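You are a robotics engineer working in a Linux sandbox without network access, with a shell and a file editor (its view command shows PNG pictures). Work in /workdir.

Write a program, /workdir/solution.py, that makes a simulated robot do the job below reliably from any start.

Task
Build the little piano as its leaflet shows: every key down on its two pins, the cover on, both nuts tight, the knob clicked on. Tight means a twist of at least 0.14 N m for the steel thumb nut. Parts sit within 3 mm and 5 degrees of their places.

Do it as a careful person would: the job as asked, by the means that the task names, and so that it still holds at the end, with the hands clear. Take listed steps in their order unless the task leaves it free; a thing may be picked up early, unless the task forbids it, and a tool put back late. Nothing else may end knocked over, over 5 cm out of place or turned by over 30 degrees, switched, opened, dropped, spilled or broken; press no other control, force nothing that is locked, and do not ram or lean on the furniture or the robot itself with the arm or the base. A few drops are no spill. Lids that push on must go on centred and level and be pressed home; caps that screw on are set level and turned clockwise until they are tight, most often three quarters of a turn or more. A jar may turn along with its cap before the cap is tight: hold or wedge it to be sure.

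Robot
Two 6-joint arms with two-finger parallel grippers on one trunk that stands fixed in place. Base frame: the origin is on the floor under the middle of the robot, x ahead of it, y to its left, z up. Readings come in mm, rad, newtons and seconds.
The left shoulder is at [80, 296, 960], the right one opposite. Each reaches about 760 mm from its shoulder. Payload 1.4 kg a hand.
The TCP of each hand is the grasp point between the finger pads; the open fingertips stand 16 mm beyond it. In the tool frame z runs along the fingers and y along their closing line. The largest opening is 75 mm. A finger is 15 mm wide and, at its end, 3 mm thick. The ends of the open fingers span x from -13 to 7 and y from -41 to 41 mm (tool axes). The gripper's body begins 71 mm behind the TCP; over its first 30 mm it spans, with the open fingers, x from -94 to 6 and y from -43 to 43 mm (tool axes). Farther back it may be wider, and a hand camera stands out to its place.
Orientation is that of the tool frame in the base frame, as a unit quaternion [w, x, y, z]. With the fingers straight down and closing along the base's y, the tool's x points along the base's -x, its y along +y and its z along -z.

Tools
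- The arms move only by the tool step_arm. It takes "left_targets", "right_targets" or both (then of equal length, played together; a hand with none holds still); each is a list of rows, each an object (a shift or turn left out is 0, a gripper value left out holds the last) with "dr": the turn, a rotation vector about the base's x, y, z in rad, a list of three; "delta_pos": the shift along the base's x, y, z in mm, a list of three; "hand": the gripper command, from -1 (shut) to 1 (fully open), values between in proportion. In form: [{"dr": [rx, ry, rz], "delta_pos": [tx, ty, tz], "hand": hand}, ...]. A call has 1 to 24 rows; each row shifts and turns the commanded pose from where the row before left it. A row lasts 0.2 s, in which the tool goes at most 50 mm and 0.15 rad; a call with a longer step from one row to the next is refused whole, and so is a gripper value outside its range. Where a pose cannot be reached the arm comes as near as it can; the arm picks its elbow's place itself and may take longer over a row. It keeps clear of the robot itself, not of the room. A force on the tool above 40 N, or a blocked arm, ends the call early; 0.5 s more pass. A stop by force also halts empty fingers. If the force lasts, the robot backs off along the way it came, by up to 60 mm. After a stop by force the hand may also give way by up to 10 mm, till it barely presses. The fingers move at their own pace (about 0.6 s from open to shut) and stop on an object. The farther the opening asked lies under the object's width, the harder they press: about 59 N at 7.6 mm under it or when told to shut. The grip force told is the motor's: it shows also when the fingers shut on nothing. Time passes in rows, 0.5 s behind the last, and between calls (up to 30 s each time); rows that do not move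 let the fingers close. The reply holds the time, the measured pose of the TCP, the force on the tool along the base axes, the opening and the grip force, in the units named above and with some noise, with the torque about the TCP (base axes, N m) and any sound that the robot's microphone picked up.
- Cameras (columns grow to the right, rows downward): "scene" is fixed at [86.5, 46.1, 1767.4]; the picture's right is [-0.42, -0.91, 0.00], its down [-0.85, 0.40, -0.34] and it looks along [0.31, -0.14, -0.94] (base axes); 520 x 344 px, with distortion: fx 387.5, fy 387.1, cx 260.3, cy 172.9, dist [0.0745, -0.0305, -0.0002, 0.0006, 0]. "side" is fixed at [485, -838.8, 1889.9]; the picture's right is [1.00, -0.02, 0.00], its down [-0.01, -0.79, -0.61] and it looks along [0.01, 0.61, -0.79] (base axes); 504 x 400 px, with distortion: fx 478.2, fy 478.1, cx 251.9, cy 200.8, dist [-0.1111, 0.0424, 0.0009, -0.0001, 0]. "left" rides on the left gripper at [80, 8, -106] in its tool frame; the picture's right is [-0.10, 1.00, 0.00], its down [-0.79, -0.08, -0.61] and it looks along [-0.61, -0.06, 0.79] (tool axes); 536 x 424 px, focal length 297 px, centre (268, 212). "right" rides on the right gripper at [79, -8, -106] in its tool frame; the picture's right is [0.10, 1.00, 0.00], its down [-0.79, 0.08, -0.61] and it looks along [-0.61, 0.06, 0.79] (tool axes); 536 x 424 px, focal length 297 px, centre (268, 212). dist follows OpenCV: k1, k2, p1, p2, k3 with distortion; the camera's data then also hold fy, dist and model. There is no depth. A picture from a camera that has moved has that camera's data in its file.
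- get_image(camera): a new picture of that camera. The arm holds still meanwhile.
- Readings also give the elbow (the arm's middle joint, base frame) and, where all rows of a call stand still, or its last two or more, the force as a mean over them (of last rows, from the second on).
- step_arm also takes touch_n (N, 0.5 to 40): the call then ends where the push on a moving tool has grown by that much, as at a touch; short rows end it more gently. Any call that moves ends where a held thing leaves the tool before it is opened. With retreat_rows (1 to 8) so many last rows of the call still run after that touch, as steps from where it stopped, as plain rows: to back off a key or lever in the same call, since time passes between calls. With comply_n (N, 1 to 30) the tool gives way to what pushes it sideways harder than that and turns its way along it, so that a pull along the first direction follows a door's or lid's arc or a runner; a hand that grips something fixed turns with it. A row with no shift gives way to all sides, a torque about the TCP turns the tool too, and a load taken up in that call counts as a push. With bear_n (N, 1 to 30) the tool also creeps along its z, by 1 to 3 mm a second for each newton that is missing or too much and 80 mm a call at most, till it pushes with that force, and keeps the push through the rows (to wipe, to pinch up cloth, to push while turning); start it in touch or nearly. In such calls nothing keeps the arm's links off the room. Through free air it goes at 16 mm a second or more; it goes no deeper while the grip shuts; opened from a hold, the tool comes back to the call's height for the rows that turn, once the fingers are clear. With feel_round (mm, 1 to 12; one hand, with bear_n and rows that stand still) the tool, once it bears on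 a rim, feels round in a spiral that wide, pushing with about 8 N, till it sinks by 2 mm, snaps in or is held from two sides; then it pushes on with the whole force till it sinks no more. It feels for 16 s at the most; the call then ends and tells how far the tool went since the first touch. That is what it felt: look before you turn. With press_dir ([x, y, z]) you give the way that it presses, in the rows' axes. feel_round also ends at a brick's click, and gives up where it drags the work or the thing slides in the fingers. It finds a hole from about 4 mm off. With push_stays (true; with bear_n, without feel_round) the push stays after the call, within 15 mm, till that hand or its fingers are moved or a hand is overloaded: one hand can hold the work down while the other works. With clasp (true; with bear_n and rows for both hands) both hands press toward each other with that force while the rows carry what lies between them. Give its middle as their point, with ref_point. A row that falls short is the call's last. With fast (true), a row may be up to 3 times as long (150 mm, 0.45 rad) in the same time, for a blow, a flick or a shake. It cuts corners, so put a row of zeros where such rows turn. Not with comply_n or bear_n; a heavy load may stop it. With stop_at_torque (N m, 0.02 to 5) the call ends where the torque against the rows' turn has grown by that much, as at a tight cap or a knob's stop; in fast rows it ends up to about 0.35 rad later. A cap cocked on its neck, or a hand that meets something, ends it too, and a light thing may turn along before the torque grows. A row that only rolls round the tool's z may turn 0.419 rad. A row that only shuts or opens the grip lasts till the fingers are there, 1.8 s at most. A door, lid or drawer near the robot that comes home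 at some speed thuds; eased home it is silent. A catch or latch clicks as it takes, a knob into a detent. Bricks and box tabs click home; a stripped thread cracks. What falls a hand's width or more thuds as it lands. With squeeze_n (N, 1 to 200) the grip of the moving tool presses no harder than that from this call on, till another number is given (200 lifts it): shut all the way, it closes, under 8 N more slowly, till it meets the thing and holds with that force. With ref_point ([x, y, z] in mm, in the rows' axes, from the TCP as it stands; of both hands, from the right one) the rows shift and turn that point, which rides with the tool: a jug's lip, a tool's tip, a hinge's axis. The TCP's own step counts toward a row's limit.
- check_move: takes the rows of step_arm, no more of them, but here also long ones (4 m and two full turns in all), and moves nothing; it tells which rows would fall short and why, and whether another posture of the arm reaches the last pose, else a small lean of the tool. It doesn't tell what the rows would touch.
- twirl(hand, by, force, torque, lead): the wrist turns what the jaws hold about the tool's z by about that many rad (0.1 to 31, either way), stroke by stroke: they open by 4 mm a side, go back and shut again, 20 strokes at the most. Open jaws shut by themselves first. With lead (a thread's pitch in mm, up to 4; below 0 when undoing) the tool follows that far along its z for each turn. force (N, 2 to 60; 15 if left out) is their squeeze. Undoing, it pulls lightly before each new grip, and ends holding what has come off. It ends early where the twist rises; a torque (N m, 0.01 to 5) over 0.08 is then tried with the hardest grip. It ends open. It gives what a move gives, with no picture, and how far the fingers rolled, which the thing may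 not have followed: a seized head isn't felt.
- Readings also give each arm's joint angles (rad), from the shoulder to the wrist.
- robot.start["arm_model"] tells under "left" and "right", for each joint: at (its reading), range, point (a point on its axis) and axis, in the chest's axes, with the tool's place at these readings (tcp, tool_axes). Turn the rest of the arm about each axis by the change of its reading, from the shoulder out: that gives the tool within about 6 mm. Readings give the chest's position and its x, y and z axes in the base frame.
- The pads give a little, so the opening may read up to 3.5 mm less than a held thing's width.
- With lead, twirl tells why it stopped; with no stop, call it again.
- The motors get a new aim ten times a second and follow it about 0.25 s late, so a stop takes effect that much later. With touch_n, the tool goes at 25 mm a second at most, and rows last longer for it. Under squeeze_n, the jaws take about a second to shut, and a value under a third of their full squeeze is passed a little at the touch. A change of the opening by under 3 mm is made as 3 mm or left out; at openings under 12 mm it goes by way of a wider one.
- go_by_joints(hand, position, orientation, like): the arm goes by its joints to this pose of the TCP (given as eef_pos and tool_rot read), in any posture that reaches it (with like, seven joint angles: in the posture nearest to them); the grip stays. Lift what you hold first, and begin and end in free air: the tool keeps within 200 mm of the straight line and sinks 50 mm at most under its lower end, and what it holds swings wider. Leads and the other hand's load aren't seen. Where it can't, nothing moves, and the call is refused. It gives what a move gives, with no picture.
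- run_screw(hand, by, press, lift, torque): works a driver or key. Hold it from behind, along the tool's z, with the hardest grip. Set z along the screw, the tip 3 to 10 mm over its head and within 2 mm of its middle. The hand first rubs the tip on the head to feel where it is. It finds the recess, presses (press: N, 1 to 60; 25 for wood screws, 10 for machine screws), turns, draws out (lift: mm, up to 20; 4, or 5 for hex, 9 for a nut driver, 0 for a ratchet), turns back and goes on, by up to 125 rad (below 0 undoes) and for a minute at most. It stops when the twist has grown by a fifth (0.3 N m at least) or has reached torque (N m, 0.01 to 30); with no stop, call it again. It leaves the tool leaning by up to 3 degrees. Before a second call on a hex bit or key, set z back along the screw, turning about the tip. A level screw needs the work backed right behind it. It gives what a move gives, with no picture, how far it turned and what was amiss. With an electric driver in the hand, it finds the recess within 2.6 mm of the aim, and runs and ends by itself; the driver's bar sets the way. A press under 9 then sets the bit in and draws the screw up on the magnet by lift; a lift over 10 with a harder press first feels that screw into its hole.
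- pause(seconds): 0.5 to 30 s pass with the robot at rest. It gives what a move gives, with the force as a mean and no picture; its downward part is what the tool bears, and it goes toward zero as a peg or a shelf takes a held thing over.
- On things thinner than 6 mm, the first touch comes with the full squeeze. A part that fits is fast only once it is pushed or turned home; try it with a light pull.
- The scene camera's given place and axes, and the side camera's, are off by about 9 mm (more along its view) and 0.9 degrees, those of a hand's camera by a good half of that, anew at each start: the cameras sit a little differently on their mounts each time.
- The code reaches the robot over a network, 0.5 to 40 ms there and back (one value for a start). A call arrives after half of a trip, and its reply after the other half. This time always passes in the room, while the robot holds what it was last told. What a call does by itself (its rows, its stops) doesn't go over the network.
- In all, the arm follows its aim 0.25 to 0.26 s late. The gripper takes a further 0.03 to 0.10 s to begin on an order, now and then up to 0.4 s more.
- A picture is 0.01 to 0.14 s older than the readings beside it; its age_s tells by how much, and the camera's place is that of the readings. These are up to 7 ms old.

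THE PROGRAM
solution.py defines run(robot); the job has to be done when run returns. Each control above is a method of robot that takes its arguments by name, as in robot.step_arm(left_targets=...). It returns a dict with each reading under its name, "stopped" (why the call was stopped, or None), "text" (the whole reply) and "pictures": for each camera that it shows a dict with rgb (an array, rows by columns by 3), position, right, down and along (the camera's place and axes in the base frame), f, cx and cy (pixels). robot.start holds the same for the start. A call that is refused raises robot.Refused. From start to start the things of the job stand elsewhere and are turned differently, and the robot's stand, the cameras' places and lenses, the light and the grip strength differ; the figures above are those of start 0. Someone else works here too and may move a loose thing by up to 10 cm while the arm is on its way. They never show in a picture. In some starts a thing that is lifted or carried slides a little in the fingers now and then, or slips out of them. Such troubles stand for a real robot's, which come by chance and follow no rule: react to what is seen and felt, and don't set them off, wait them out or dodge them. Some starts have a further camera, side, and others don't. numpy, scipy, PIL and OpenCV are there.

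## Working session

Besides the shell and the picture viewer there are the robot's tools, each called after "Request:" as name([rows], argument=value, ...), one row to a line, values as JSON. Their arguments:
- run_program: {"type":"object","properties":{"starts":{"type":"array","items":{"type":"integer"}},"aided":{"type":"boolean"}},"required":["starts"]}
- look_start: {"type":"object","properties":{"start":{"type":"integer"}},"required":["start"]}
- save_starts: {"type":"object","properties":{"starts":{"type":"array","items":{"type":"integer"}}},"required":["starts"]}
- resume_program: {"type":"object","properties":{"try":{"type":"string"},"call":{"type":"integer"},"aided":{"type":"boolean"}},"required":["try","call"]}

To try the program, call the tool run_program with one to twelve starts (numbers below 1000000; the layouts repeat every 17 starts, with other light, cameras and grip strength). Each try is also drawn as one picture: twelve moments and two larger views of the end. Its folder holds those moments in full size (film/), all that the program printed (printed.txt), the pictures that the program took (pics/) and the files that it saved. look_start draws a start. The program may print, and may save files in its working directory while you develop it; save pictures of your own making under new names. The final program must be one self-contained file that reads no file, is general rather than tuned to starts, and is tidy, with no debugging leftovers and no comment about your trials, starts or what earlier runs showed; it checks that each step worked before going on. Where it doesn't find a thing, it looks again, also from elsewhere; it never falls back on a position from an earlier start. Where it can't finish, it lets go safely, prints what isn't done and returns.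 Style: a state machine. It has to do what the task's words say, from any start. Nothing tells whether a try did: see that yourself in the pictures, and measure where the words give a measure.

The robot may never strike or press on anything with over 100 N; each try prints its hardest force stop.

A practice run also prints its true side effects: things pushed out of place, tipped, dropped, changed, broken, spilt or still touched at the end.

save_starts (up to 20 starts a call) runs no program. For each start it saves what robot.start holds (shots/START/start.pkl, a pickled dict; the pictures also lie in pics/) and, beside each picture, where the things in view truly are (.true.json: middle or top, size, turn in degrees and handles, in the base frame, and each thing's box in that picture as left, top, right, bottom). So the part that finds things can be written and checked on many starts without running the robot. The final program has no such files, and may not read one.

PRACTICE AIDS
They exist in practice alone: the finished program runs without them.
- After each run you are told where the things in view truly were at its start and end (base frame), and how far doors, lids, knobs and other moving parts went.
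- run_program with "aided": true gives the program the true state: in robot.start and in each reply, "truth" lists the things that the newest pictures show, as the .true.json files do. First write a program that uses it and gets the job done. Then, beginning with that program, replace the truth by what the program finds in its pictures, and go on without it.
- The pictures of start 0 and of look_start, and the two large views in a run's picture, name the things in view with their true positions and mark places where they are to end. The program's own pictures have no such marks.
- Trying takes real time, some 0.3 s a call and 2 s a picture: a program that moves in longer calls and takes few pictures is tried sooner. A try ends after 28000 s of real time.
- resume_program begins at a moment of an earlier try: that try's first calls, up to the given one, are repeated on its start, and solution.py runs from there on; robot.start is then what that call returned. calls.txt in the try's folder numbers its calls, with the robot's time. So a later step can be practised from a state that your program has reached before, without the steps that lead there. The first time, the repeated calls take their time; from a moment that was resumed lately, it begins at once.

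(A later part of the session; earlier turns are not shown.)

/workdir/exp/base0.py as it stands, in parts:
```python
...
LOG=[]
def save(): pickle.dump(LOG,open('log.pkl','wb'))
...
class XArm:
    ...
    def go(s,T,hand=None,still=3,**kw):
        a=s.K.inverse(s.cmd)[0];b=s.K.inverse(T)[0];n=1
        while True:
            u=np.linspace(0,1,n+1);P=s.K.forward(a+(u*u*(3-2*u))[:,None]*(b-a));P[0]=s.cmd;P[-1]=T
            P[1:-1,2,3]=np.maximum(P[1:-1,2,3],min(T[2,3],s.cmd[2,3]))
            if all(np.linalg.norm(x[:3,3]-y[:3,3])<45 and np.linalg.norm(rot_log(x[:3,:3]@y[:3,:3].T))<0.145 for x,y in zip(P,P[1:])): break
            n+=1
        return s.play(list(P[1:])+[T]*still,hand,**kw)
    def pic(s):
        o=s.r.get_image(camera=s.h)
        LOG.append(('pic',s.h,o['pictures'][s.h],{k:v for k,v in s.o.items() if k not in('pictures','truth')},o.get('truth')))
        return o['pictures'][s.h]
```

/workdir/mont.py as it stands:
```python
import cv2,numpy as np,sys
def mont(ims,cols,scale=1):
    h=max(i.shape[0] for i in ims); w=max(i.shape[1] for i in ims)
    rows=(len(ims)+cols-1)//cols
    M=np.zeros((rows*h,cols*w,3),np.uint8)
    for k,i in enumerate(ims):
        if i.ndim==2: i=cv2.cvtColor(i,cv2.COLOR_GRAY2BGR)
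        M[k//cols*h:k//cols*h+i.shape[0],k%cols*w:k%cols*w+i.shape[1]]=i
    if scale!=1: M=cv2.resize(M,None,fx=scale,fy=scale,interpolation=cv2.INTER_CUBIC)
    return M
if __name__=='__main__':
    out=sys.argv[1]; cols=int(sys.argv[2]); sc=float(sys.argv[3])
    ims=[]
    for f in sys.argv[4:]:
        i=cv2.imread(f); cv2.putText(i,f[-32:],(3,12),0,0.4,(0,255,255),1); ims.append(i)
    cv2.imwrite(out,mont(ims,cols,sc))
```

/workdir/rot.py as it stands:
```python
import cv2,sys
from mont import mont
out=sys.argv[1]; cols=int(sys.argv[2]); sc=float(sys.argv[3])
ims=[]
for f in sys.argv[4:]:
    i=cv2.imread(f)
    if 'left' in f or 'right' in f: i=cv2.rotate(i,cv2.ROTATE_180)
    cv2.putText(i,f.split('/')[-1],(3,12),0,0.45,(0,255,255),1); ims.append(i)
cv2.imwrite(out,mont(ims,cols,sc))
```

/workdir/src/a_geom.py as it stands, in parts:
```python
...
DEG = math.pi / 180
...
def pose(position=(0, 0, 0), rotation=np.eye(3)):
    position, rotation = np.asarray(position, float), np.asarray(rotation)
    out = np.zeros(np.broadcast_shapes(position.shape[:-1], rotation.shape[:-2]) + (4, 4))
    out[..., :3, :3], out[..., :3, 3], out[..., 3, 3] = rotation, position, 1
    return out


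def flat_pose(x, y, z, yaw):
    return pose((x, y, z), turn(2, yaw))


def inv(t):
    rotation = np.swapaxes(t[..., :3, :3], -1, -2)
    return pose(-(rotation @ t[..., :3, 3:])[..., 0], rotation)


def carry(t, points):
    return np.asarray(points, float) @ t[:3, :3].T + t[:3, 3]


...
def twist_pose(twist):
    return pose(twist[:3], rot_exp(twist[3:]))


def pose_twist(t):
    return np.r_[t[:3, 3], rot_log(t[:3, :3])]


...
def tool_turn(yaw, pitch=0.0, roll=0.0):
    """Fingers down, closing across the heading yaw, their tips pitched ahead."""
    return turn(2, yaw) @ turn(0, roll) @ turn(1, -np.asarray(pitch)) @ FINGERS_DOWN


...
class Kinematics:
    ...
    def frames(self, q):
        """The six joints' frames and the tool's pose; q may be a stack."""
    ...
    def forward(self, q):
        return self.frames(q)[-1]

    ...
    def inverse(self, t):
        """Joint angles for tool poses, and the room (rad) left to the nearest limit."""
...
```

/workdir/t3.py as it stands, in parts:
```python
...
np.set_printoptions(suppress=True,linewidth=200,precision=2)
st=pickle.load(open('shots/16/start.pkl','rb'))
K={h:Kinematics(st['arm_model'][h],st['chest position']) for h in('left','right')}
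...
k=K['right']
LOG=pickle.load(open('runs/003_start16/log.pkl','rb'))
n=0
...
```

```bash
cd /workdir; cat > c1.py <<'E'
import pickle,sys,glob
sys.path.insert(0,'src')
from a_geom import *
from scipy.optimize import least_squares
np.set_printoptions(suppress=True,linewidth=200,precision=2)
PADS=np.array([[(i-3.5)*21,0,0] for i in range(8)]+[[(i-3)*21,22.32,0] for i in (0,1,3,4,5)])
def pads(rgb):
    f=cv2.GaussianBlur(rgb.astype(np.float32),(0,0),0.7);r,g,b=f[...,0],f[...,1],f[...,2]
    y=(np.minimum(r,g)-b)/(r+g+b+30)
    n,lab,st,ce=cv2.connectedComponentsWithStats(((y>0.07)&(r>0.9*g)).astype(np.uint8));out=[]
    for i in range(1,n):
        x,yy,w,h,a=st[i]
        if a<8 or a>1500 or a<0.5*w*h or x<5 or yy<5 or x+w>531 or yy+h>419: continue
        sl=np.s_[yy-5:yy+h+5,x-5:x+w+5];m=(lab[sl]==i).astype(np.uint8);inn=cv2.dilate(m,np.ones((3,3)))>0;rr=(cv2.dilate(m,np.ones((7,7)))>0)&~inn
        c=np.median(f[sl][rr],0)
        if c[1]<c[0]*1.08: continue
        v=(r-0.5*b)[sl];lo=np.median(v[rr]);hi=np.percentile(v[m>0],70);wg=np.clip((v-lo)/(hi-lo)*1.6-0.3,0,1)*inn
        Y,X=np.nonzero(wg);ww=wg[Y,X];out.append([(X*ww).sum()/ww.sum()+x-5,(Y*ww).sum()/ww.sum()+yy-5])
    return np.array(out).reshape(-1,2)
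def proj(T,X):
    Y=carry(T,X);return Y[:,:2]/Y[:,2:]*297.15+[267.5,211.5]
def match(d,T):
    # T board->cam prior
    C=inv(T);rays=np.c_[(d-[267.5,211.5])/297.15,np.ones(len(d))]@C[:3,:3].T;W=C[:3,3]-rays*(C[2,3]/rays[:,2])[:,None]
    w=W[:,0]+1j*W[:,1];m=PADS[:,0]+1j*PADS[:,1];cand=[]
    for i in range(len(w)):
      for j in range(13):
        if abs(w[i]-m[j])>70: continue
        for a in np.arange(-9,10,3)*DEG:
          for s in(0.8,0.9,1,1.1,1.2):
            D=np.abs(((w-w[i])*s*np.exp(1j*a)+m[j])[:,None]-m);cand.append((np.minimum(D.min(1),6).sum(),D.argmin(1),D.min(1)<6))
    cand.sort(key=lambda c:c[0]);_,ids,ok=cand[0];x=np.zeros(6)
    for _ in range(3):
        s=least_squares(lambda x:np.r_[(proj(T@twist_pose(x*[1,1,1,.01,.01,.01]),PADS[ids[ok]])-d[ok]).ravel(),x*0.002],x,loss='cauchy',f_scale=.3);x=s.x
        D=np.linalg.norm(proj(T@twist_pose(x*[1,1,1,.01,.01,.01]),PADS)[None]-d[:,None],axis=2);ids=D.argmin(1);ok=D.min(1)<1.0
    return T@twist_pose(x*[1,1,1,.01,.01,.01]),d[ok],ids[ok],np.median(D.min(1)[ok])
def qR(q): return Rotation.from_quat([q[1],q[2],q[3],q[0]]).as_matrix()
def camT(p): return pose(p['position'],Rotation.from_matrix(np.array([p['right'],p['down'],p['along']]).T).as_matrix())
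if __name__=='__main__':
  D={}
  for r in sorted(glob.glob('runs/004*')):
    L=pickle.load(open(r+'/log.pkl','rb'));st=L[0][1]
    c=[t for t in st['truth'] if 'case' in t['name']][0];B=flat_pose(*c['centre'][:2],740,c['yaw']*DEG)@pose((7,-35.6,12.4))
    for h in('left','right'):
        K=Kinematics(st['arm_model'][h],st['chest position']);out=[];Ms=[];prev=None
        for k,l in enumerate(L):
            if l[0]!='pic' or l[1]!=h: continue
            C=camT(l[2]);o=l[3];T=pose(o[h+'_eef_pos'],qR(o[h+'_tool_rot']));Ms.append(pose_twist(inv(T)@C))
            d=pads(l[2]['rgb']);q=K.inverse(T)[0];dq=np.zeros(6) if prev is None else q-prev;prev=q
            if len(d)<7: continue
            try: Tb,d,ids,e=match(d,inv(C)@B)
            except Exception: continue
            if len(d)>=8 and (ids>7).sum()>=2: out.append(dict(C=C,T=T,Tb=Tb,d=d,ids=ids,dq=dq,e=e,qc=K.inverse(L[k-1][2])[0]))
        Ms=np.array(Ms);print(r,h,len(out),np.median([o['e'] for o in out]).round(3),Ms.mean(0),Ms.std(0))
        D[r,h]=(K,B,twist_pose(Ms.mean(0)),out)
  pickle.dump(D,open('cal.pkl','wb'))
E
python3 c1.py; cat > c2.py <<'E'
from c1 import *
D=pickle.load(open('cal.pkl','rb'))
def grav(K,q):
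    F=K.frames(q);com=[(0.7,1,(0,0,130)),(0.9,2,(130,0,50)),(0.45,3,(0,0,-50)),(0.4,4,(0,0,-20)),(0.6,5,(0,0,-70))];tau=np.zeros(6)
    for m,j,c in com:
        p=carry(F[j],c)
        for i in range(j+1): tau[i]+=np.cross(p-F[i][:3,3],[0,0,-m*9.81e-3])@F[i][:3,K.AXES[i]]
    return tau
import copy
def fit(K,B,M,out,use,show=True):
    Q=[K.inverse(o['C']@inv(M))[0] for o in out];G=[grav(K,q) for q in Q]
    spec=dict(off=np.full(6,0.1),mount=np.array([5,5,5,.01,.01,.01]),case=np.array([.3,.3,.3,.005]),base=np.array([20,20,20,.05,.05,1e-4]),flex=np.array([1e-6,.01,.01,.05,.05,1e-6]),back=np.full(6,.005),link=np.full(12,3.),gain=np.full(6,0.03))
    sig=np.concatenate([spec[k] for k in use])
    def un(x):
        p={k:np.zeros(len(v)) for k,v in spec.items()};i=0
        for k in use: p[k]=(x*sig)[i:i+len(spec[k])];i+=len(spec[k])
        return p
    def err(x):
        p=un(x);k=copy.copy(K);k.links=K.links.copy();k.links[:4]+=p['link'].reshape(4,3)
        q=np.array(Q);q=q+p['off']+p['flex']*np.array(G)-p['back']*np.tanh(np.array([o['dq'] for o in out])/0.02)+p['gain']*q
        C=pose(K.base)@twist_pose(p['base'])@pose(-K.base)@k.forward(q)@M@twist_pose(p['mount']);Bc=B@flat_pose(*p['case'])
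        return C,Bc
    def res(x):
        C,Bc=err(x)
        return np.concatenate([(proj(inv(c)@Bc,PADS[o['ids']])-o['d']).ravel()/1.0 for c,o in zip(C,out)]+[x*1.0])
    s=least_squares(res,np.zeros(len(sig)));p=un(s.x);C,Bc=err(s.x)
    E=np.array([pose_twist(inv(Bc)@c@o['Tb']) for c,o in zip(C,out)])
    print('  ',use,'px rms %.2f'%np.sqrt(np.mean(s.fun[:-len(sig)]**2)),'pos',E[:,:3].std(0),'deg',E[:,3:].std(0)/DEG)
    if show:
        for k in use: print('       ',k,p[k]/DEG if k in('off','flex','back') else p[k]*100 if k=='gain' else np.r_[p[k][:3],p[k][3:]/DEG] if k!='link' else p[k])
if __name__=='__main__':
  for key,v in D.items():
    print(key)
    fit(*v,['off','mount','case'],False)
    fit(*v,['off','mount','case','base'],False)
    fit(*v,['off','mount','case','base','flex','back'])
    fit(*v,['off','mount','case','base','flex','back','link','gain'],False)
E
python3 c2.py
```

```text
runs/004_start1 left 20 0.039 [  80.19    7.72 -106.12   -0.5    -0.55    1.6 ] [0.37 0.35 0.2  0.   0.   0.  ]
runs/004_start1 right 20 0.04 [  78.95   -7.82 -106.92   -0.53   -0.48    1.42] [0.41 0.54 0.24 0.   0.   0.  ]
runs/004_start11 left 20 0.038 [  79.74    7.7  -105.99   -0.5    -0.55    1.6 ] [0.63 0.31 0.28 0.   0.   0.  ]
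runs/004_start11 right 20 0.039 [  80.24   -8.29 -105.79   -0.53   -0.48    1.42] [0.33 0.47 0.25 0.   0.   0.  ]
runs/004_start4 left 20 0.031 [  79.54    7.76 -105.94   -0.5    -0.55    1.6 ] [0.23 0.43 0.22 0.   0.   0.  ]
runs/004_start4 right 20 0.04 [  79.19   -7.61 -106.71   -0.53   -0.48    1.42] [0.38 0.32 0.23 0.   0.   0.  ]
runs/004_start8 left 20 0.031 [  79.52    7.54 -106.06   -0.5    -0.55    1.6 ] [0.2  0.33 0.15 0.   0.   0.  ]
runs/004_start8 right 20 0.04 [  79.36   -7.52 -106.75   -0.53   -0.48    1.42] [0.64 0.27 0.24 0.   0.   0.  ]
('runs/004_start1', 'left')
   ['off', 'mount', 'case'] px rms 1.16 pos [1.09 0.85 0.58] deg [0.37 0.55 0.16]
   ['off', 'mount', 'case', 'base'] px rms 0.86 pos [0.66 0.68 0.37] deg [0.28 0.36 0.14]
   ['off', 'mount', 'case', 'base', 'flex', 'back'] px rms 0.40 pos [0.32 0.37 0.32] deg [0.17 0.23 0.14]
        off [-0.22 -0.21 -1.84  3.91 -0.87 -2.44]
        mount [ 2.15 -0.    1.37  0.73 -0.05 -0.09]
        case [ 0.   -0.    0.    0.02]
        base [12.32  3.97 -6.86  1.31  0.2  -0.  ]
        flex [-0.    0.01  0.13 -0.1  -1.38 -0.  ]
        back [ 0.2   0.   -0.03  0.03  0.18  0.04]
   ['off', 'mount', 'case', 'base', 'flex', 'back', 'link', 'gain'] px rms 0.33 pos [0.32 0.36 0.34] deg [0.18 0.22 0.1 ]
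('runs/004_start1', 'right')
   ['off', 'mount', 'case'] px rms 1.01 pos [0.79 0.82 1.08] deg [0.26 0.19 0.23]
   ['off', 'mount', 'case', 'base'] px rms 0.79 pos [0.8  0.65 0.43] deg [0.34 0.16 0.18]
   ['off', 'mount', 'case', 'base', 'flex', 'back'] px rms 0.26 pos [0.24 0.25 0.21] deg [0.23 0.1  0.08]
        off [ 0.04  2.55 -0.49 -2.78 -1.12 -1.41]
        mount [0.62 2.96 0.18 0.24 0.06 0.04]
        case [ 0.    0.   -0.    0.01]
        base [-13.58   1.     0.65   0.49  -1.78   0.  ]
        flex [ 0.   -0.    0.05  0.31  1.11 -0.  ]
        back [0.12 0.03 0.03 0.03 0.01 0.02]
   ['off', 'mount', 'case', 'base', 'flex', 'back', 'link', 'gain'] px rms 0.24 pos [0.22 0.23 0.17] deg [0.21 0.12 0.08]
('runs/004_start11', 'left')
   ['off', 'mount', 'case'] px rms 1.17 pos [0.66 1.01 1.31] deg [0.46 0.23 0.16]
   ['off', 'mount', 'case', 'base'] px rms 0.75 pos [0.46 0.82 0.4 ] deg [0.24 0.16 0.13]
   ['off', 'mount', 'case', 'base', 'flex', 'back'] px rms 0.39 pos [0.27 0.35 0.2 ] deg [0.29 0.11 0.06]
        off [-0.51  1.88 -0.7  -3.64  0.89  0.82]
        mount [ 1.59 -4.18 -1.71 -0.09 -0.03 -0.09]
        case [ 0.    0.   -0.   -0.01]
        base [-14.8    3.81   1.68  -0.58  -1.84  -0.  ]
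        flex [-0.    0.02  0.13  0.53  2.12  0.  ]
        back [ 0.15  0.02 -0.03 -0.01  0.09 -0.02]
   ['off', 'mount', 'case', 'base', 'flex', 'back', 'link', 'gain'] px rms 0.36 pos [0.24 0.38 0.31] deg [0.19 0.14 0.05]
('runs/004_start11', 'right')
   ['off', 'mount', 'case'] px rms 1.60 pos [1.14 1.45 1.75] deg [0.52 0.53 0.23]
   ['off', 'mount', 'case', 'base'] px rms 1.38 pos [0.97 1.03 1.2 ] deg [0.52 0.35 0.18]
   ['off', 'mount', 'case', 'base', 'flex', 'back'] px rms 0.72 pos [0.46 1.   1.06] deg [0.68 0.46 0.23]
        off [-2.28 -2.6  -3.99  0.09  5.9  -1.81]
        mount [ 2.84 11.88 -1.85 -0.16 -0.68 -0.62]
        case [0.   0.   0.   0.02]
        base [ -9.76   1.5  -15.99  -2.19   0.11  -0.  ]
        flex [ 0.    0.05  0.88 -3.12 -2.72  0.  ]
        back [ 0.14 -0.05 -0.07  0.06  0.01  0.19]
   ['off', 'mount', 'case', 'base', 'flex', 'back', 'link', 'gain'] px rms 0.60 pos [0.35 0.81 0.86] deg [0.84 0.59 0.2 ]
('runs/004_start4', 'left')
   ['off', 'mount', 'case'] px rms 0.98 pos [0.71 1.13 0.48] deg [0.49 0.22 0.2 ]
   ['off', 'mount', 'case', 'base'] px rms 0.90 pos [0.46 0.95 0.38] deg [0.45 0.22 0.19]
   ['off', 'mount', 'case', 'base', 'flex', 'back'] px rms 0.35 pos [0.26 0.3  0.22] deg [0.15 0.1  0.06]
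        off [-0.12 -2.02  1.19  0.48  0.85  0.27]
        mount [-2.2  -4.68  8.07  0.57  0.37  0.36]
        case [-0. -0.  0.  0.]
        base [ 3.65 -1.55 -6.87  0.25 -0.39 -0.  ]
        flex [-0.    0.13 -0.06  0.41  0.73 -0.  ]
        back [0.13 0.05 0.02 0.03 0.   0.05]
   ['off', 'mount', 'case', 'base', 'flex', 'back', 'link', 'gain'] px rms 0.32 pos [0.23 0.31 0.3 ] deg [0.14 0.09 0.07]
('runs/004_start4', 'right')
   ['off', 'mount', 'case'] px rms 1.07 pos [1.25 0.39 0.67] deg [0.17 0.16 0.12]
   ['off', 'mount', 'case', 'base'] px rms 0.94 pos [1.06 0.31 0.36] deg [0.16 0.32 0.13]
   ['off', 'mount', 'case', 'base', 'flex', 'back'] px rms 0.40 pos [0.46 0.29 0.33] deg [0.1  0.13 0.06]
        off [-0.58 -1.36  1.89  0.17  2.18 -1.84]
        mount [ 0.83  4.93 -4.61  0.15 -0.28 -0.23]
        case [-0.   -0.    0.   -0.01]
        base [ 4.49 -2.95 -4.57 -0.43 -1.04 -0.  ]
        flex [-0.    0.14 -0.14  0.57  0.38  0.  ]
        back [0.17 0.04 0.01 0.01 0.12 0.  ]
   ['off', 'mount', 'case', 'base', 'flex', 'back', 'link', 'gain'] px rms 0.37 pos [0.44 0.34 0.36] deg [0.1  0.11 0.07]
('runs/004_start8', 'left')
   ['off', 'mount', 'case'] px rms 1.01 pos [0.47 1.07 0.56] deg [0.38 0.19 0.15]
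   ['off', 'mount', 'case', 'base'] px rms 0.95 pos [0.37 1.06 0.39] deg [0.4  0.17 0.14]
   ['off', 'mount', 'case', 'base', 'flex', 'back'] px rms 0.39 pos [0.2  0.39 0.25] deg [0.26 0.13 0.09]
        off [ 0.15  0.06 -0.08  1.42  1.21  1.88]
        mount [ 2.86  2.14  1.2  -0.76 -0.22 -0.3 ]
        case [ 0. -0.  0. -0.]
        base [ 2.87 -2.74 -7.93 -0.16 -0.59  0.  ]
        flex [-0.    0.06 -0.02  0.08 -0.54 -0.  ]
        back [ 0.15  0.01 -0.02  0.    0.04  0.04]
   ['off', 'mount', 'case', 'base', 'flex', 'back', 'link', 'gain'] px rms 0.38 pos [0.2  0.37 0.25] deg [0.28 0.13 0.08]
('runs/004_start8', 'right')
   ['off', 'mount', 'case'] px rms 1.61 pos [2.38 1.11 0.93] deg [0.29 0.56 0.22]
   ['off', 'mount', 'case', 'base'] px rms 1.14 pos [1.17 0.78 0.6 ] deg [0.45 0.39 0.2 ]
   ['off', 'mount', 'case', 'base', 'flex', 'back'] px rms 0.63 pos [0.6  0.64 0.66] deg [0.47 0.33 0.24]
        off [ 0.2   7.95 -3.33  5.72  0.5   0.44]
        mount [-3.73 -1.07  0.41  0.08  0.49  0.51]
        case [ 0.    0.   -0.   -0.03]
        base [13.02 -9.34  2.13  0.97 -2.56  0.  ]
        flex [-0.   -0.19 -0.1   1.07  2.39  0.  ]
        back [ 0.15 -0.   -0.03  0.01  0.02  0.2 ]
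   ['off', 'mount', 'case', 'base', 'flex', 'back', 'link', 'gain'] px rms 0.52 pos [0.59 0.56 0.54] deg [0.34 0.24 0.21]
```

```bash
cd /workdir
cat > exp/fing.py <<'E'
def run(robot):
    LOG.append(('start',{k:v for k,v in robot.start.items()}))
    L=XArm(robot,'left');R=XArm(robot,'right')
    R.go(pose((330,-300,960),tool_turn(0.5)))
    L.go(pose((400,60,900),tool_turn(0)))
    R.go(pose((400,-30,930),tool_turn(math.pi/2,30*DEG)));R.pic()
    L.go(L.cmd,hand=-1);R.pic();L.pic()
    R.go(pose((400,-60,930),tool_turn(math.pi/2,30*DEG)))
    L.go(pose((400,60,900),tool_turn(-45*DEG)));R.pic()
    L.go(pose((400,60,900),tool_turn(-90*DEG)))
    R.go(pose((400,-30,930),tool_turn(math.pi/2,30*DEG)));R.pic()
    L.go(L.cmd,hand=-0.5);R.pic();L.pic()
    R.go(pose((330,-300,960),tool_turn(0.5)))
    L.go(pose((330,300,960),tool_turn(0)))
    R.go(R.cmd,hand=1)
    for y in(-110,-10):
        R.go(pose((600,y,990),tool_turn(0,35*DEG)));R.pic()
    R.go(pose((450,-100,900),tool_turn(0,10*DEG)))
    for h in(1,0.5,0,-0.4,-0.7,-1): R.go(R.cmd,hand=h);R.pic();print(h,R.o['right_width'],R.o['right_finger_force'])
    save()
E
cat src/a_geom.py exp/base0.py exp/fing.py > solution.py
```

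```text
(no output)
```

Request:
run_program(starts=[1])

```text
start 1: the program ran to its end; ended at 41 s after 36 calls; force stops 0; side effects: none; picture: runs/005_start1/film.png
truly, at the start (base frame, mm): red piano case middle [508.0, -53.0, 766.0], turned -89.0 degrees; white piano key middle [400.0, -234.0, 746.0], turned 98.0 degrees; white piano key middle [362.0, 50.0, 746.0], turned -91.0 degrees; white piano key middle [331.0, -349.0, 746.0], turned -136.0 degrees; white piano key middle [350.0, 142.0, 746.0], turned -93.0 degrees; white piano key middle [361.0, -101.0, 746.0], turned -89.0 degrees; white piano key middle [278.0, -218.0, 746.0], turned -165.0 degrees; white piano key middle [362.0, 100.0, 746.0], turned -88.0 degrees; white piano key middle [358.0, -9.0, 746.0], turned -82.0 degrees; black piano key middle [552.0, 212.0, 750.0], turned -170.0 degrees; black piano key middle [618.0, 152.0, 750.0], turned 175.0 degrees; black piano key middle [464.0, 224.0, 750.0], turned 12.0 degrees; black piano key middle [496.0, 313.0, 750.0], turned 93.0 degrees; black piano key middle [350.0, 213.0, 750.0], turned -25.0 degrees; grey key cover middle [575.0, -310.0, 747.0], turned -54.0 degrees; steel thumb nut middle [273.0, 79.0, 747.0], turned -95.0 degrees
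truly, at the end (base frame, mm): red piano case middle [508.0, -53.0, 766.0], turned -89.0 degrees; white piano key middle [400.0, -234.0, 746.0], turned 98.0 degrees; white piano key middle [362.0, 50.0, 746.0], turned -91.0 degrees; white piano key middle [331.0, -349.0, 746.0], turned -136.0 degrees; white piano key middle [350.0, 142.0, 746.0], turned -93.0 degrees; white piano key middle [361.0, -101.0, 746.0], turned -89.0 degrees; white piano key middle [278.0, -218.0, 746.0], turned -165.0 degrees; white piano key middle [362.0, 100.0, 746.0], turned -88.0 degrees; white piano key middle [358.0, -9.0, 746.0], turned -82.0 degrees; black piano key middle [552.0, 212.0, 750.0], turned -170.0 degrees; black piano key middle [618.0, 152.0, 750.0], turned 175.0 degrees; black piano key middle [464.0, 224.0, 750.0], turned 12.0 degrees; black piano key middle [496.0, 313.0, 750.0], turned 93.0 degrees; black piano key middle [350.0, 213.0, 750.0], turned -25.0 degrees; grey key cover middle [575.0, -310.0, 747.0], turned -54.0 degrees; steel thumb nut middle [273.0, 79.0, 747.0], turned -95.0 degrees
1 75.1 0.1
0.5 56.0 0.2
0 38.0 0.1
-0.4 23.0 0.0
-0.7 11.0 0.0
-1 0.0 39.3
```

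```bash
cd /workdir; python3 rot.py v/a.png 3 1.1 $(ls runs/005_start1/pics/*.png | grep -v 000_ | head -9)
```

```text
(no output)
```

View /workdir/v/a.png

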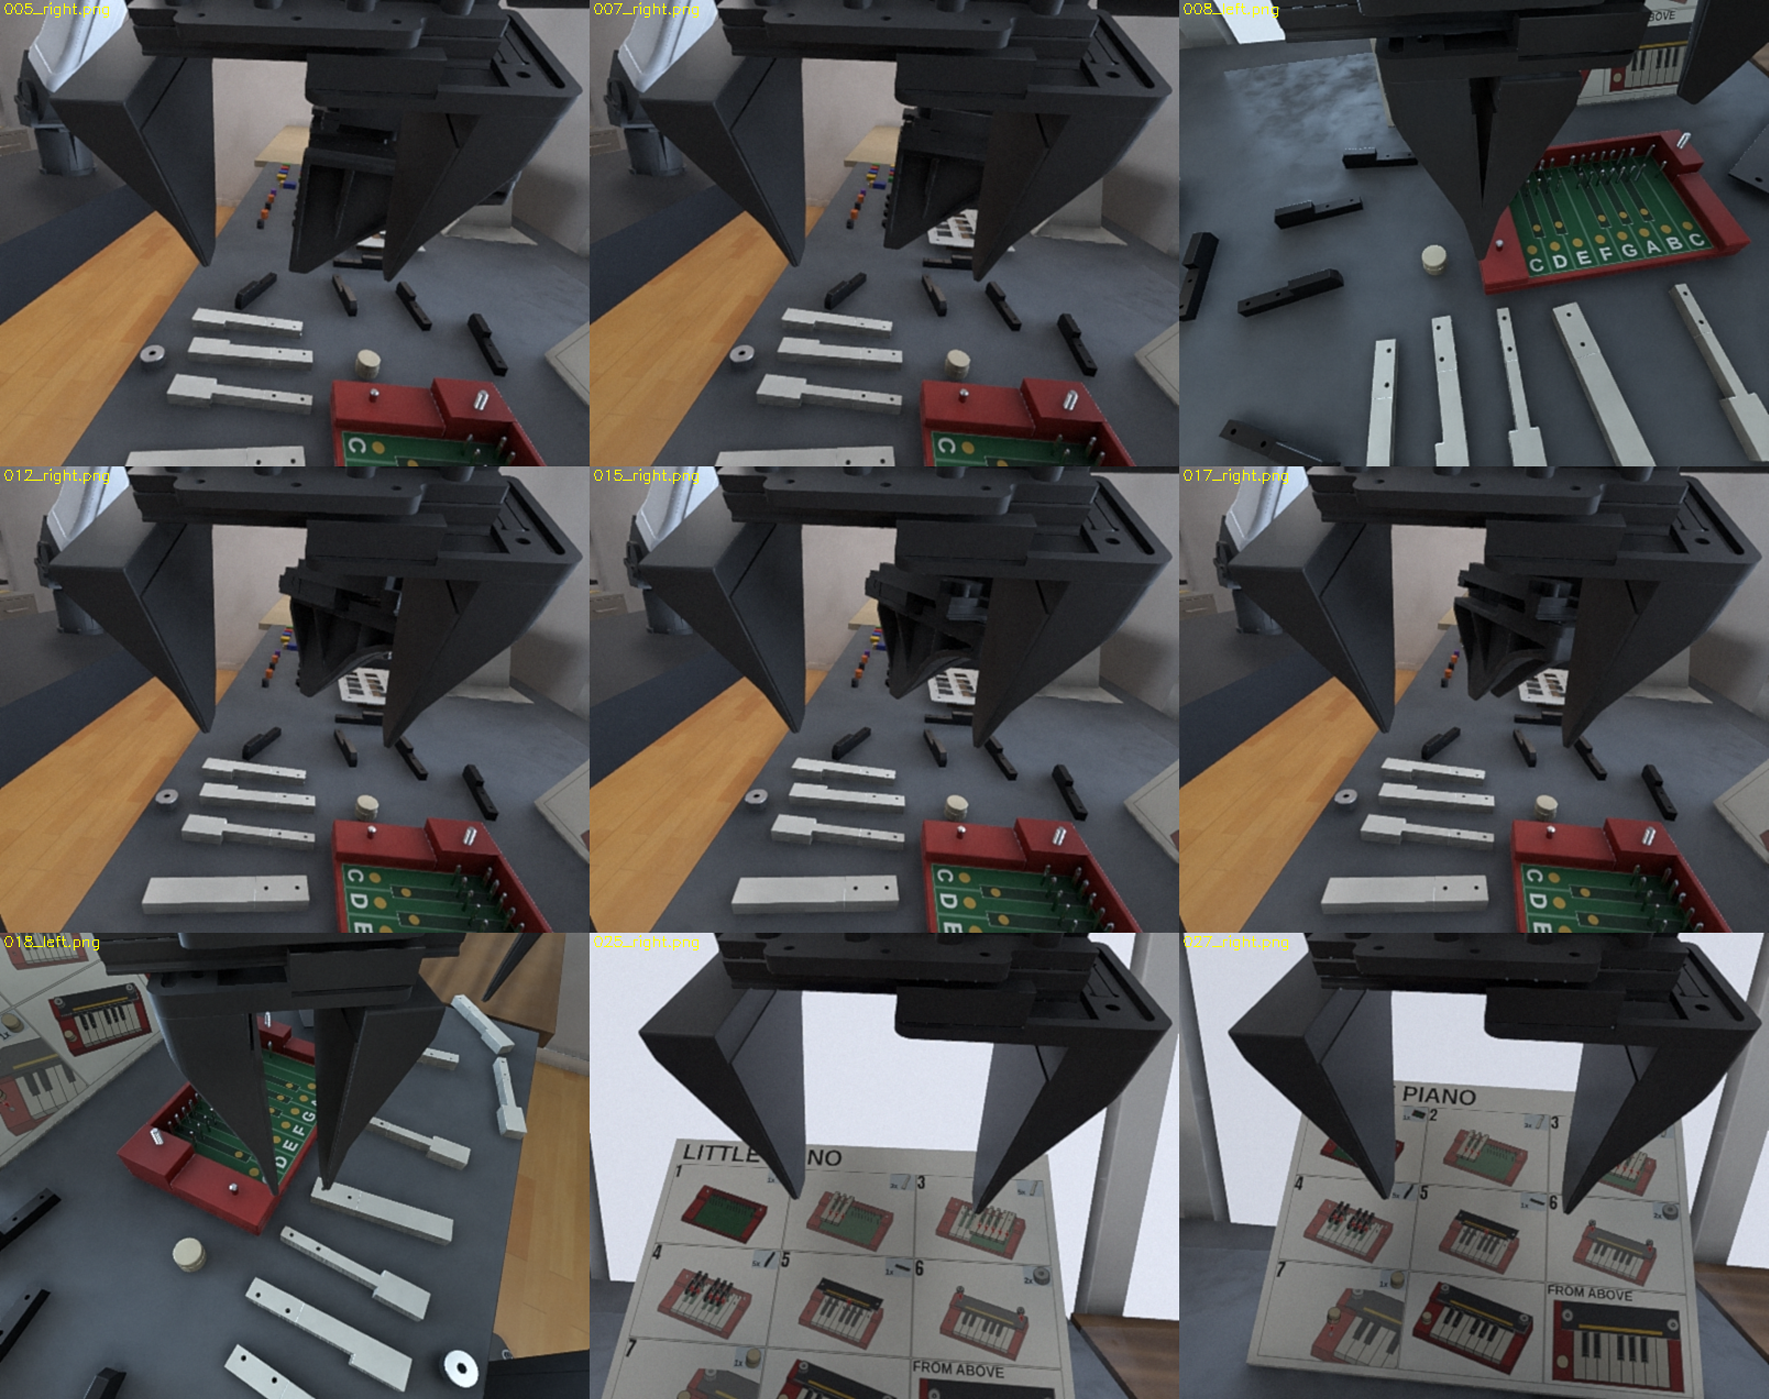

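```bash
cd /workdir; cat > c3.py <<'E'
from c1 import *
import copy
from mont import mont
D=pickle.load(open('cal.pkl','rb'))
def calib(K,B,M,out):
    Q=np.array([K.inverse(o['C']@inv(M))[0] for o in out]);S=np.tanh(np.array([o['dq'] for o in out])/0.02)
    sig=np.r_[np.full(6,.1),5,5,5,.01,.01,.01,20,20,20,.05,.05,1e-4,np.full(6,.003)]
    def mod(x,q,s):
        p=x*sig
        return pose(K.base)@twist_pose(p[12:18])@pose(-K.base)@K.forward(q+p[:6]-p[18:24]*s),M@twist_pose(p[6:12])
    def res(x):
        T,m=mod(x,Q,S);return np.concatenate([(proj(inv(c)@B,PADS[o['ids']])-o['d']).ravel()*2 for c,o in zip(T@m,out)]+[x])
    x=least_squares(res,np.zeros(24)).x
    return lambda C:mod(x,K.inverse(C@inv(M))[0],0)
if __name__=='__main__':
    f={h:calib(*D['runs/004_start1',h]) for h in('left','right')}
    L=[l for l in pickle.load(open('runs/005_start1/log.pkl','rb')) if l[0]=='pic']
    Tl,Ml=f['left'](camT(L[2][2]));ims=[]
    for k,y in((0,None),(1,0)):
        Tr,Mr=f['right'](camT(L[k][2]));T=inv(Tr@Mr)@Tl;sc=8
        X,Z=np.meshgrid(np.arange(25,-75,-1/sc),np.arange(-75,30,1/sc))
        uv=proj(T,np.c_[X.ravel(),np.full(X.size,-39 if y is None else y),Z.ravel()]).astype(np.float32)
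        im=cv2.remap(L[k][2]['rgb'][...,::-1],uv[:,0].reshape(X.shape),uv[:,1].reshape(X.shape),cv2.INTER_CUBIC);im=(255*(im/255)**0.55).astype(np.uint8)
        for x in range(20,-75,-10): cv2.line(im,((25-x)*sc,0),((25-x)*sc,900),(0,255,255)); cv2.putText(im,str(x),((25-x)*sc,14),0,0.45,(0,255,255))
        for z in range(-70,30,10): cv2.line(im,(0,(z+75)*sc),(900,(z+75)*sc),(0,255,255)); cv2.putText(im,str(z),(2,(z+75)*sc),0,0.45,(0,255,255))
        ims.append(im)
    cv2.imwrite('v/a.png',mont(ims,2))
E
python3 c3.py
```

```text
(no output)
```

View /workdir/v/a.png

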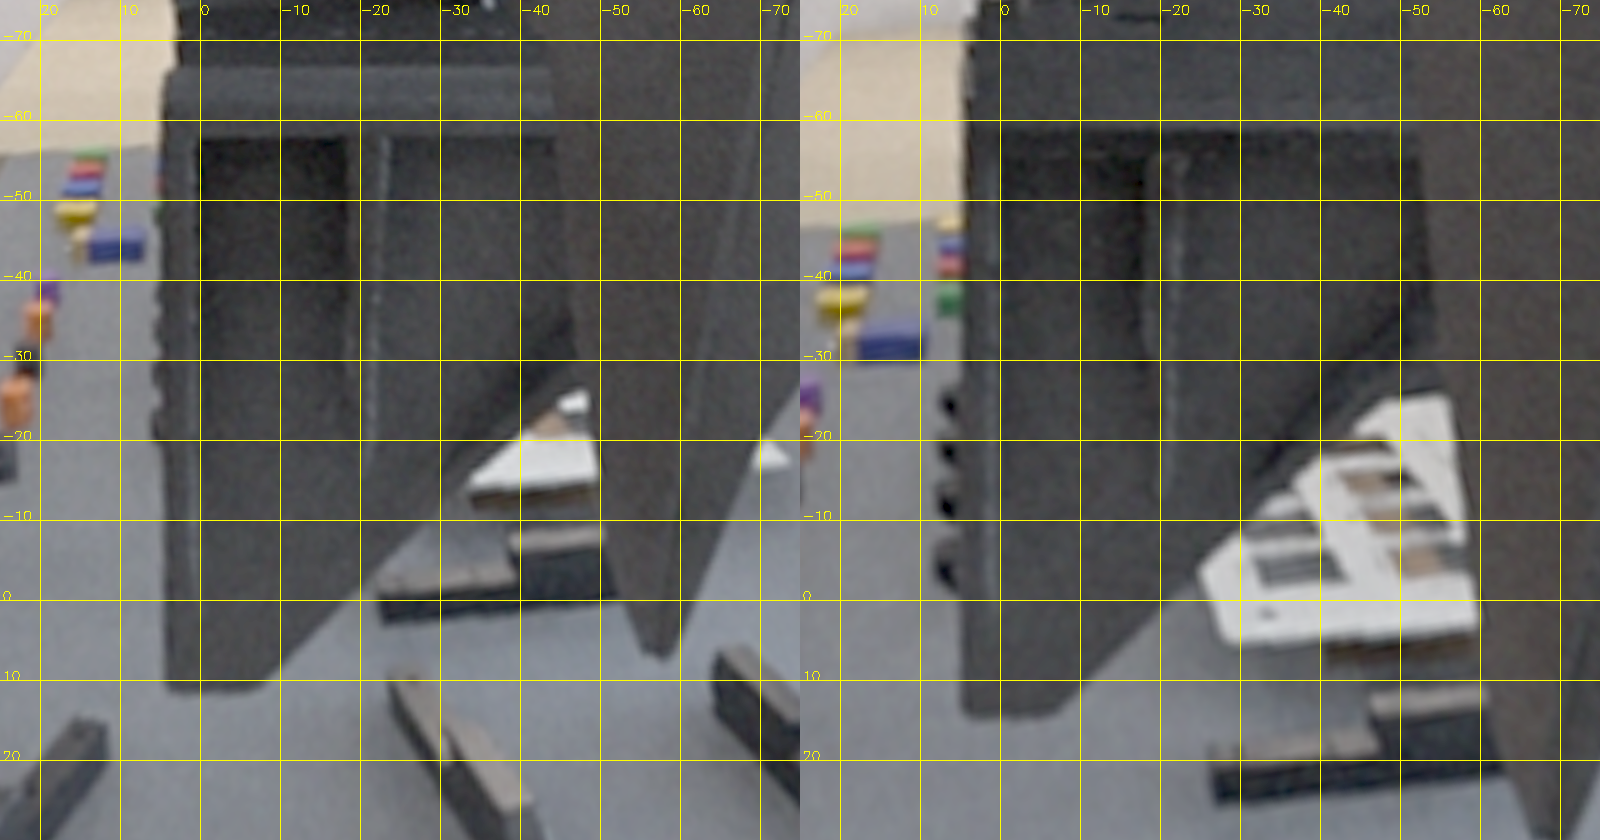

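```bash
cd /workdir; cat > c4.py <<'E'
from c3 import *
import json
def load(r,st,h,rng=None):
    L=[l for l in pickle.load(open(r+'/log.pkl','rb')) if l[0]=='pic' and l[1]==h]
    return L
st=pickle.load(open('shots/16/start.pkl','rb'));h='right';K=Kinematics(st['arm_model'][h],st['chest position'])
B=flat_pose(480,-371,740,-88*DEG)@pose((7,-35.6,12.4));L=load('runs/003_start16',st,h);out=[];Ms=[]
for k,l in enumerate(L):
    C=camT(l[2]);o=l[3];T=pose(o[h+'_eef_pos'],qR(o[h+'_tool_rot']));Ms.append(pose_twist(inv(T)@C))
    if k==14 or 15<k<52: continue
    d=pads(l[2]['rgb'])
    if len(d)<6: continue
    Tb,d,ids,e=match(d,inv(C@twist_pose([0,0,0,0,0,0]))@B)
    if len(d)>=6 and (ids>7).sum()>=2: out.append(dict(C=C,Tb=Tb,d=d,ids=ids,dq=np.zeros(6)));print(k,len(d),end=';')
f=calib(K,B,twist_pose(np.median(Ms,0)),out)
V=[(l[2]['rgb'],np.matmul(*f(camT(l[2])))) for l in L]
pickle.dump(V,open('V16.pkl','wb'))
def ortho(v,T,x0,x1,y0,y1,sc=6):
    X,Y=np.meshgrid(np.arange(x0,x1,1/sc),np.arange(y1,y0,-1/sc))
    uv=proj(inv(v[1])@T,np.c_[X.ravel(),Y.ravel(),0*X.ravel()]).astype(np.float32)
    im=cv2.remap(v[0][...,::-1],uv[:,0].reshape(X.shape),uv[:,1].reshape(X.shape),cv2.INTER_CUBIC);im=(255*(im/255)**0.7).astype(np.uint8)
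    for x in range(x0,x1,10): cv2.line(im,((x-x0)*sc,0),((x-x0)*sc,12),(0,255,255)); cv2.putText(im,str(x),((x-x0)*sc-8,24),0,0.35,(0,255,255))
    for y in range(y0,y1,10): cv2.line(im,(0,(y1-y)*sc),(12,(y1-y)*sc),(0,255,255)); cv2.putText(im,str(y),(14,(y1-y)*sc+4),0,0.35,(0,255,255))
    return im
print(len(V))
z=lambda k,r,s:cv2.resize((255*(cv2.rotate(V[k][0][...,::-1],cv2.ROTATE_180)[r]/255)**0.65).astype(np.uint8),None,fx=s,fy=s,interpolation=cv2.INTER_CUBIC)
cv2.imwrite('v/a.png',mont([z(58,np.s_[280:400,200:420],4),z(66,np.s_[120:200,230:340],6),z(65,np.s_[170:330,30:536],1.8),z(65,np.s_[290:424,300:536],3.6),z(64,np.s_[30:230,190:360],2.4),z(4,np.s_[290:424,0:220],3.6)],2))
E
python3 c4.py
```

```text
0 13;8 12;9 7;10 6;11 13;12 13;13 10;15 13;59 7;66Traceback (most recent call last):
  File "/workdir/c4.py", line 27, in <module>
    cv2.imwrite('v/a.png',mont([z(58,np.s_[280:400,200:420],4),z(66,np.s_[120:200,230:340],6),z(65,np.s_[170:330,30:536],1.8),z(65,np.s_[290:424,300:536],3.6),z(64,np.s_[30:230,190:360],2.4),z(4,np.s_[290:424,0:220],3.6)],2))
                                                               ~^^^^^^^^^^^^^^^^^^^^^^^^^^^^^
  File "/workdir/c4.py", line 26, in <lambda>
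    z=lambda k,r,s:cv2.resize((255*(cv2.rotate(V[k][0][...,::-1],cv2.ROTATE_180)[r]/255)**0.65).astype(np.uint8),None,fx=s,fy=s,interpolation=cv2.INTER_CUBIC)
                                               ~^^^
IndexError: list index out of range
```

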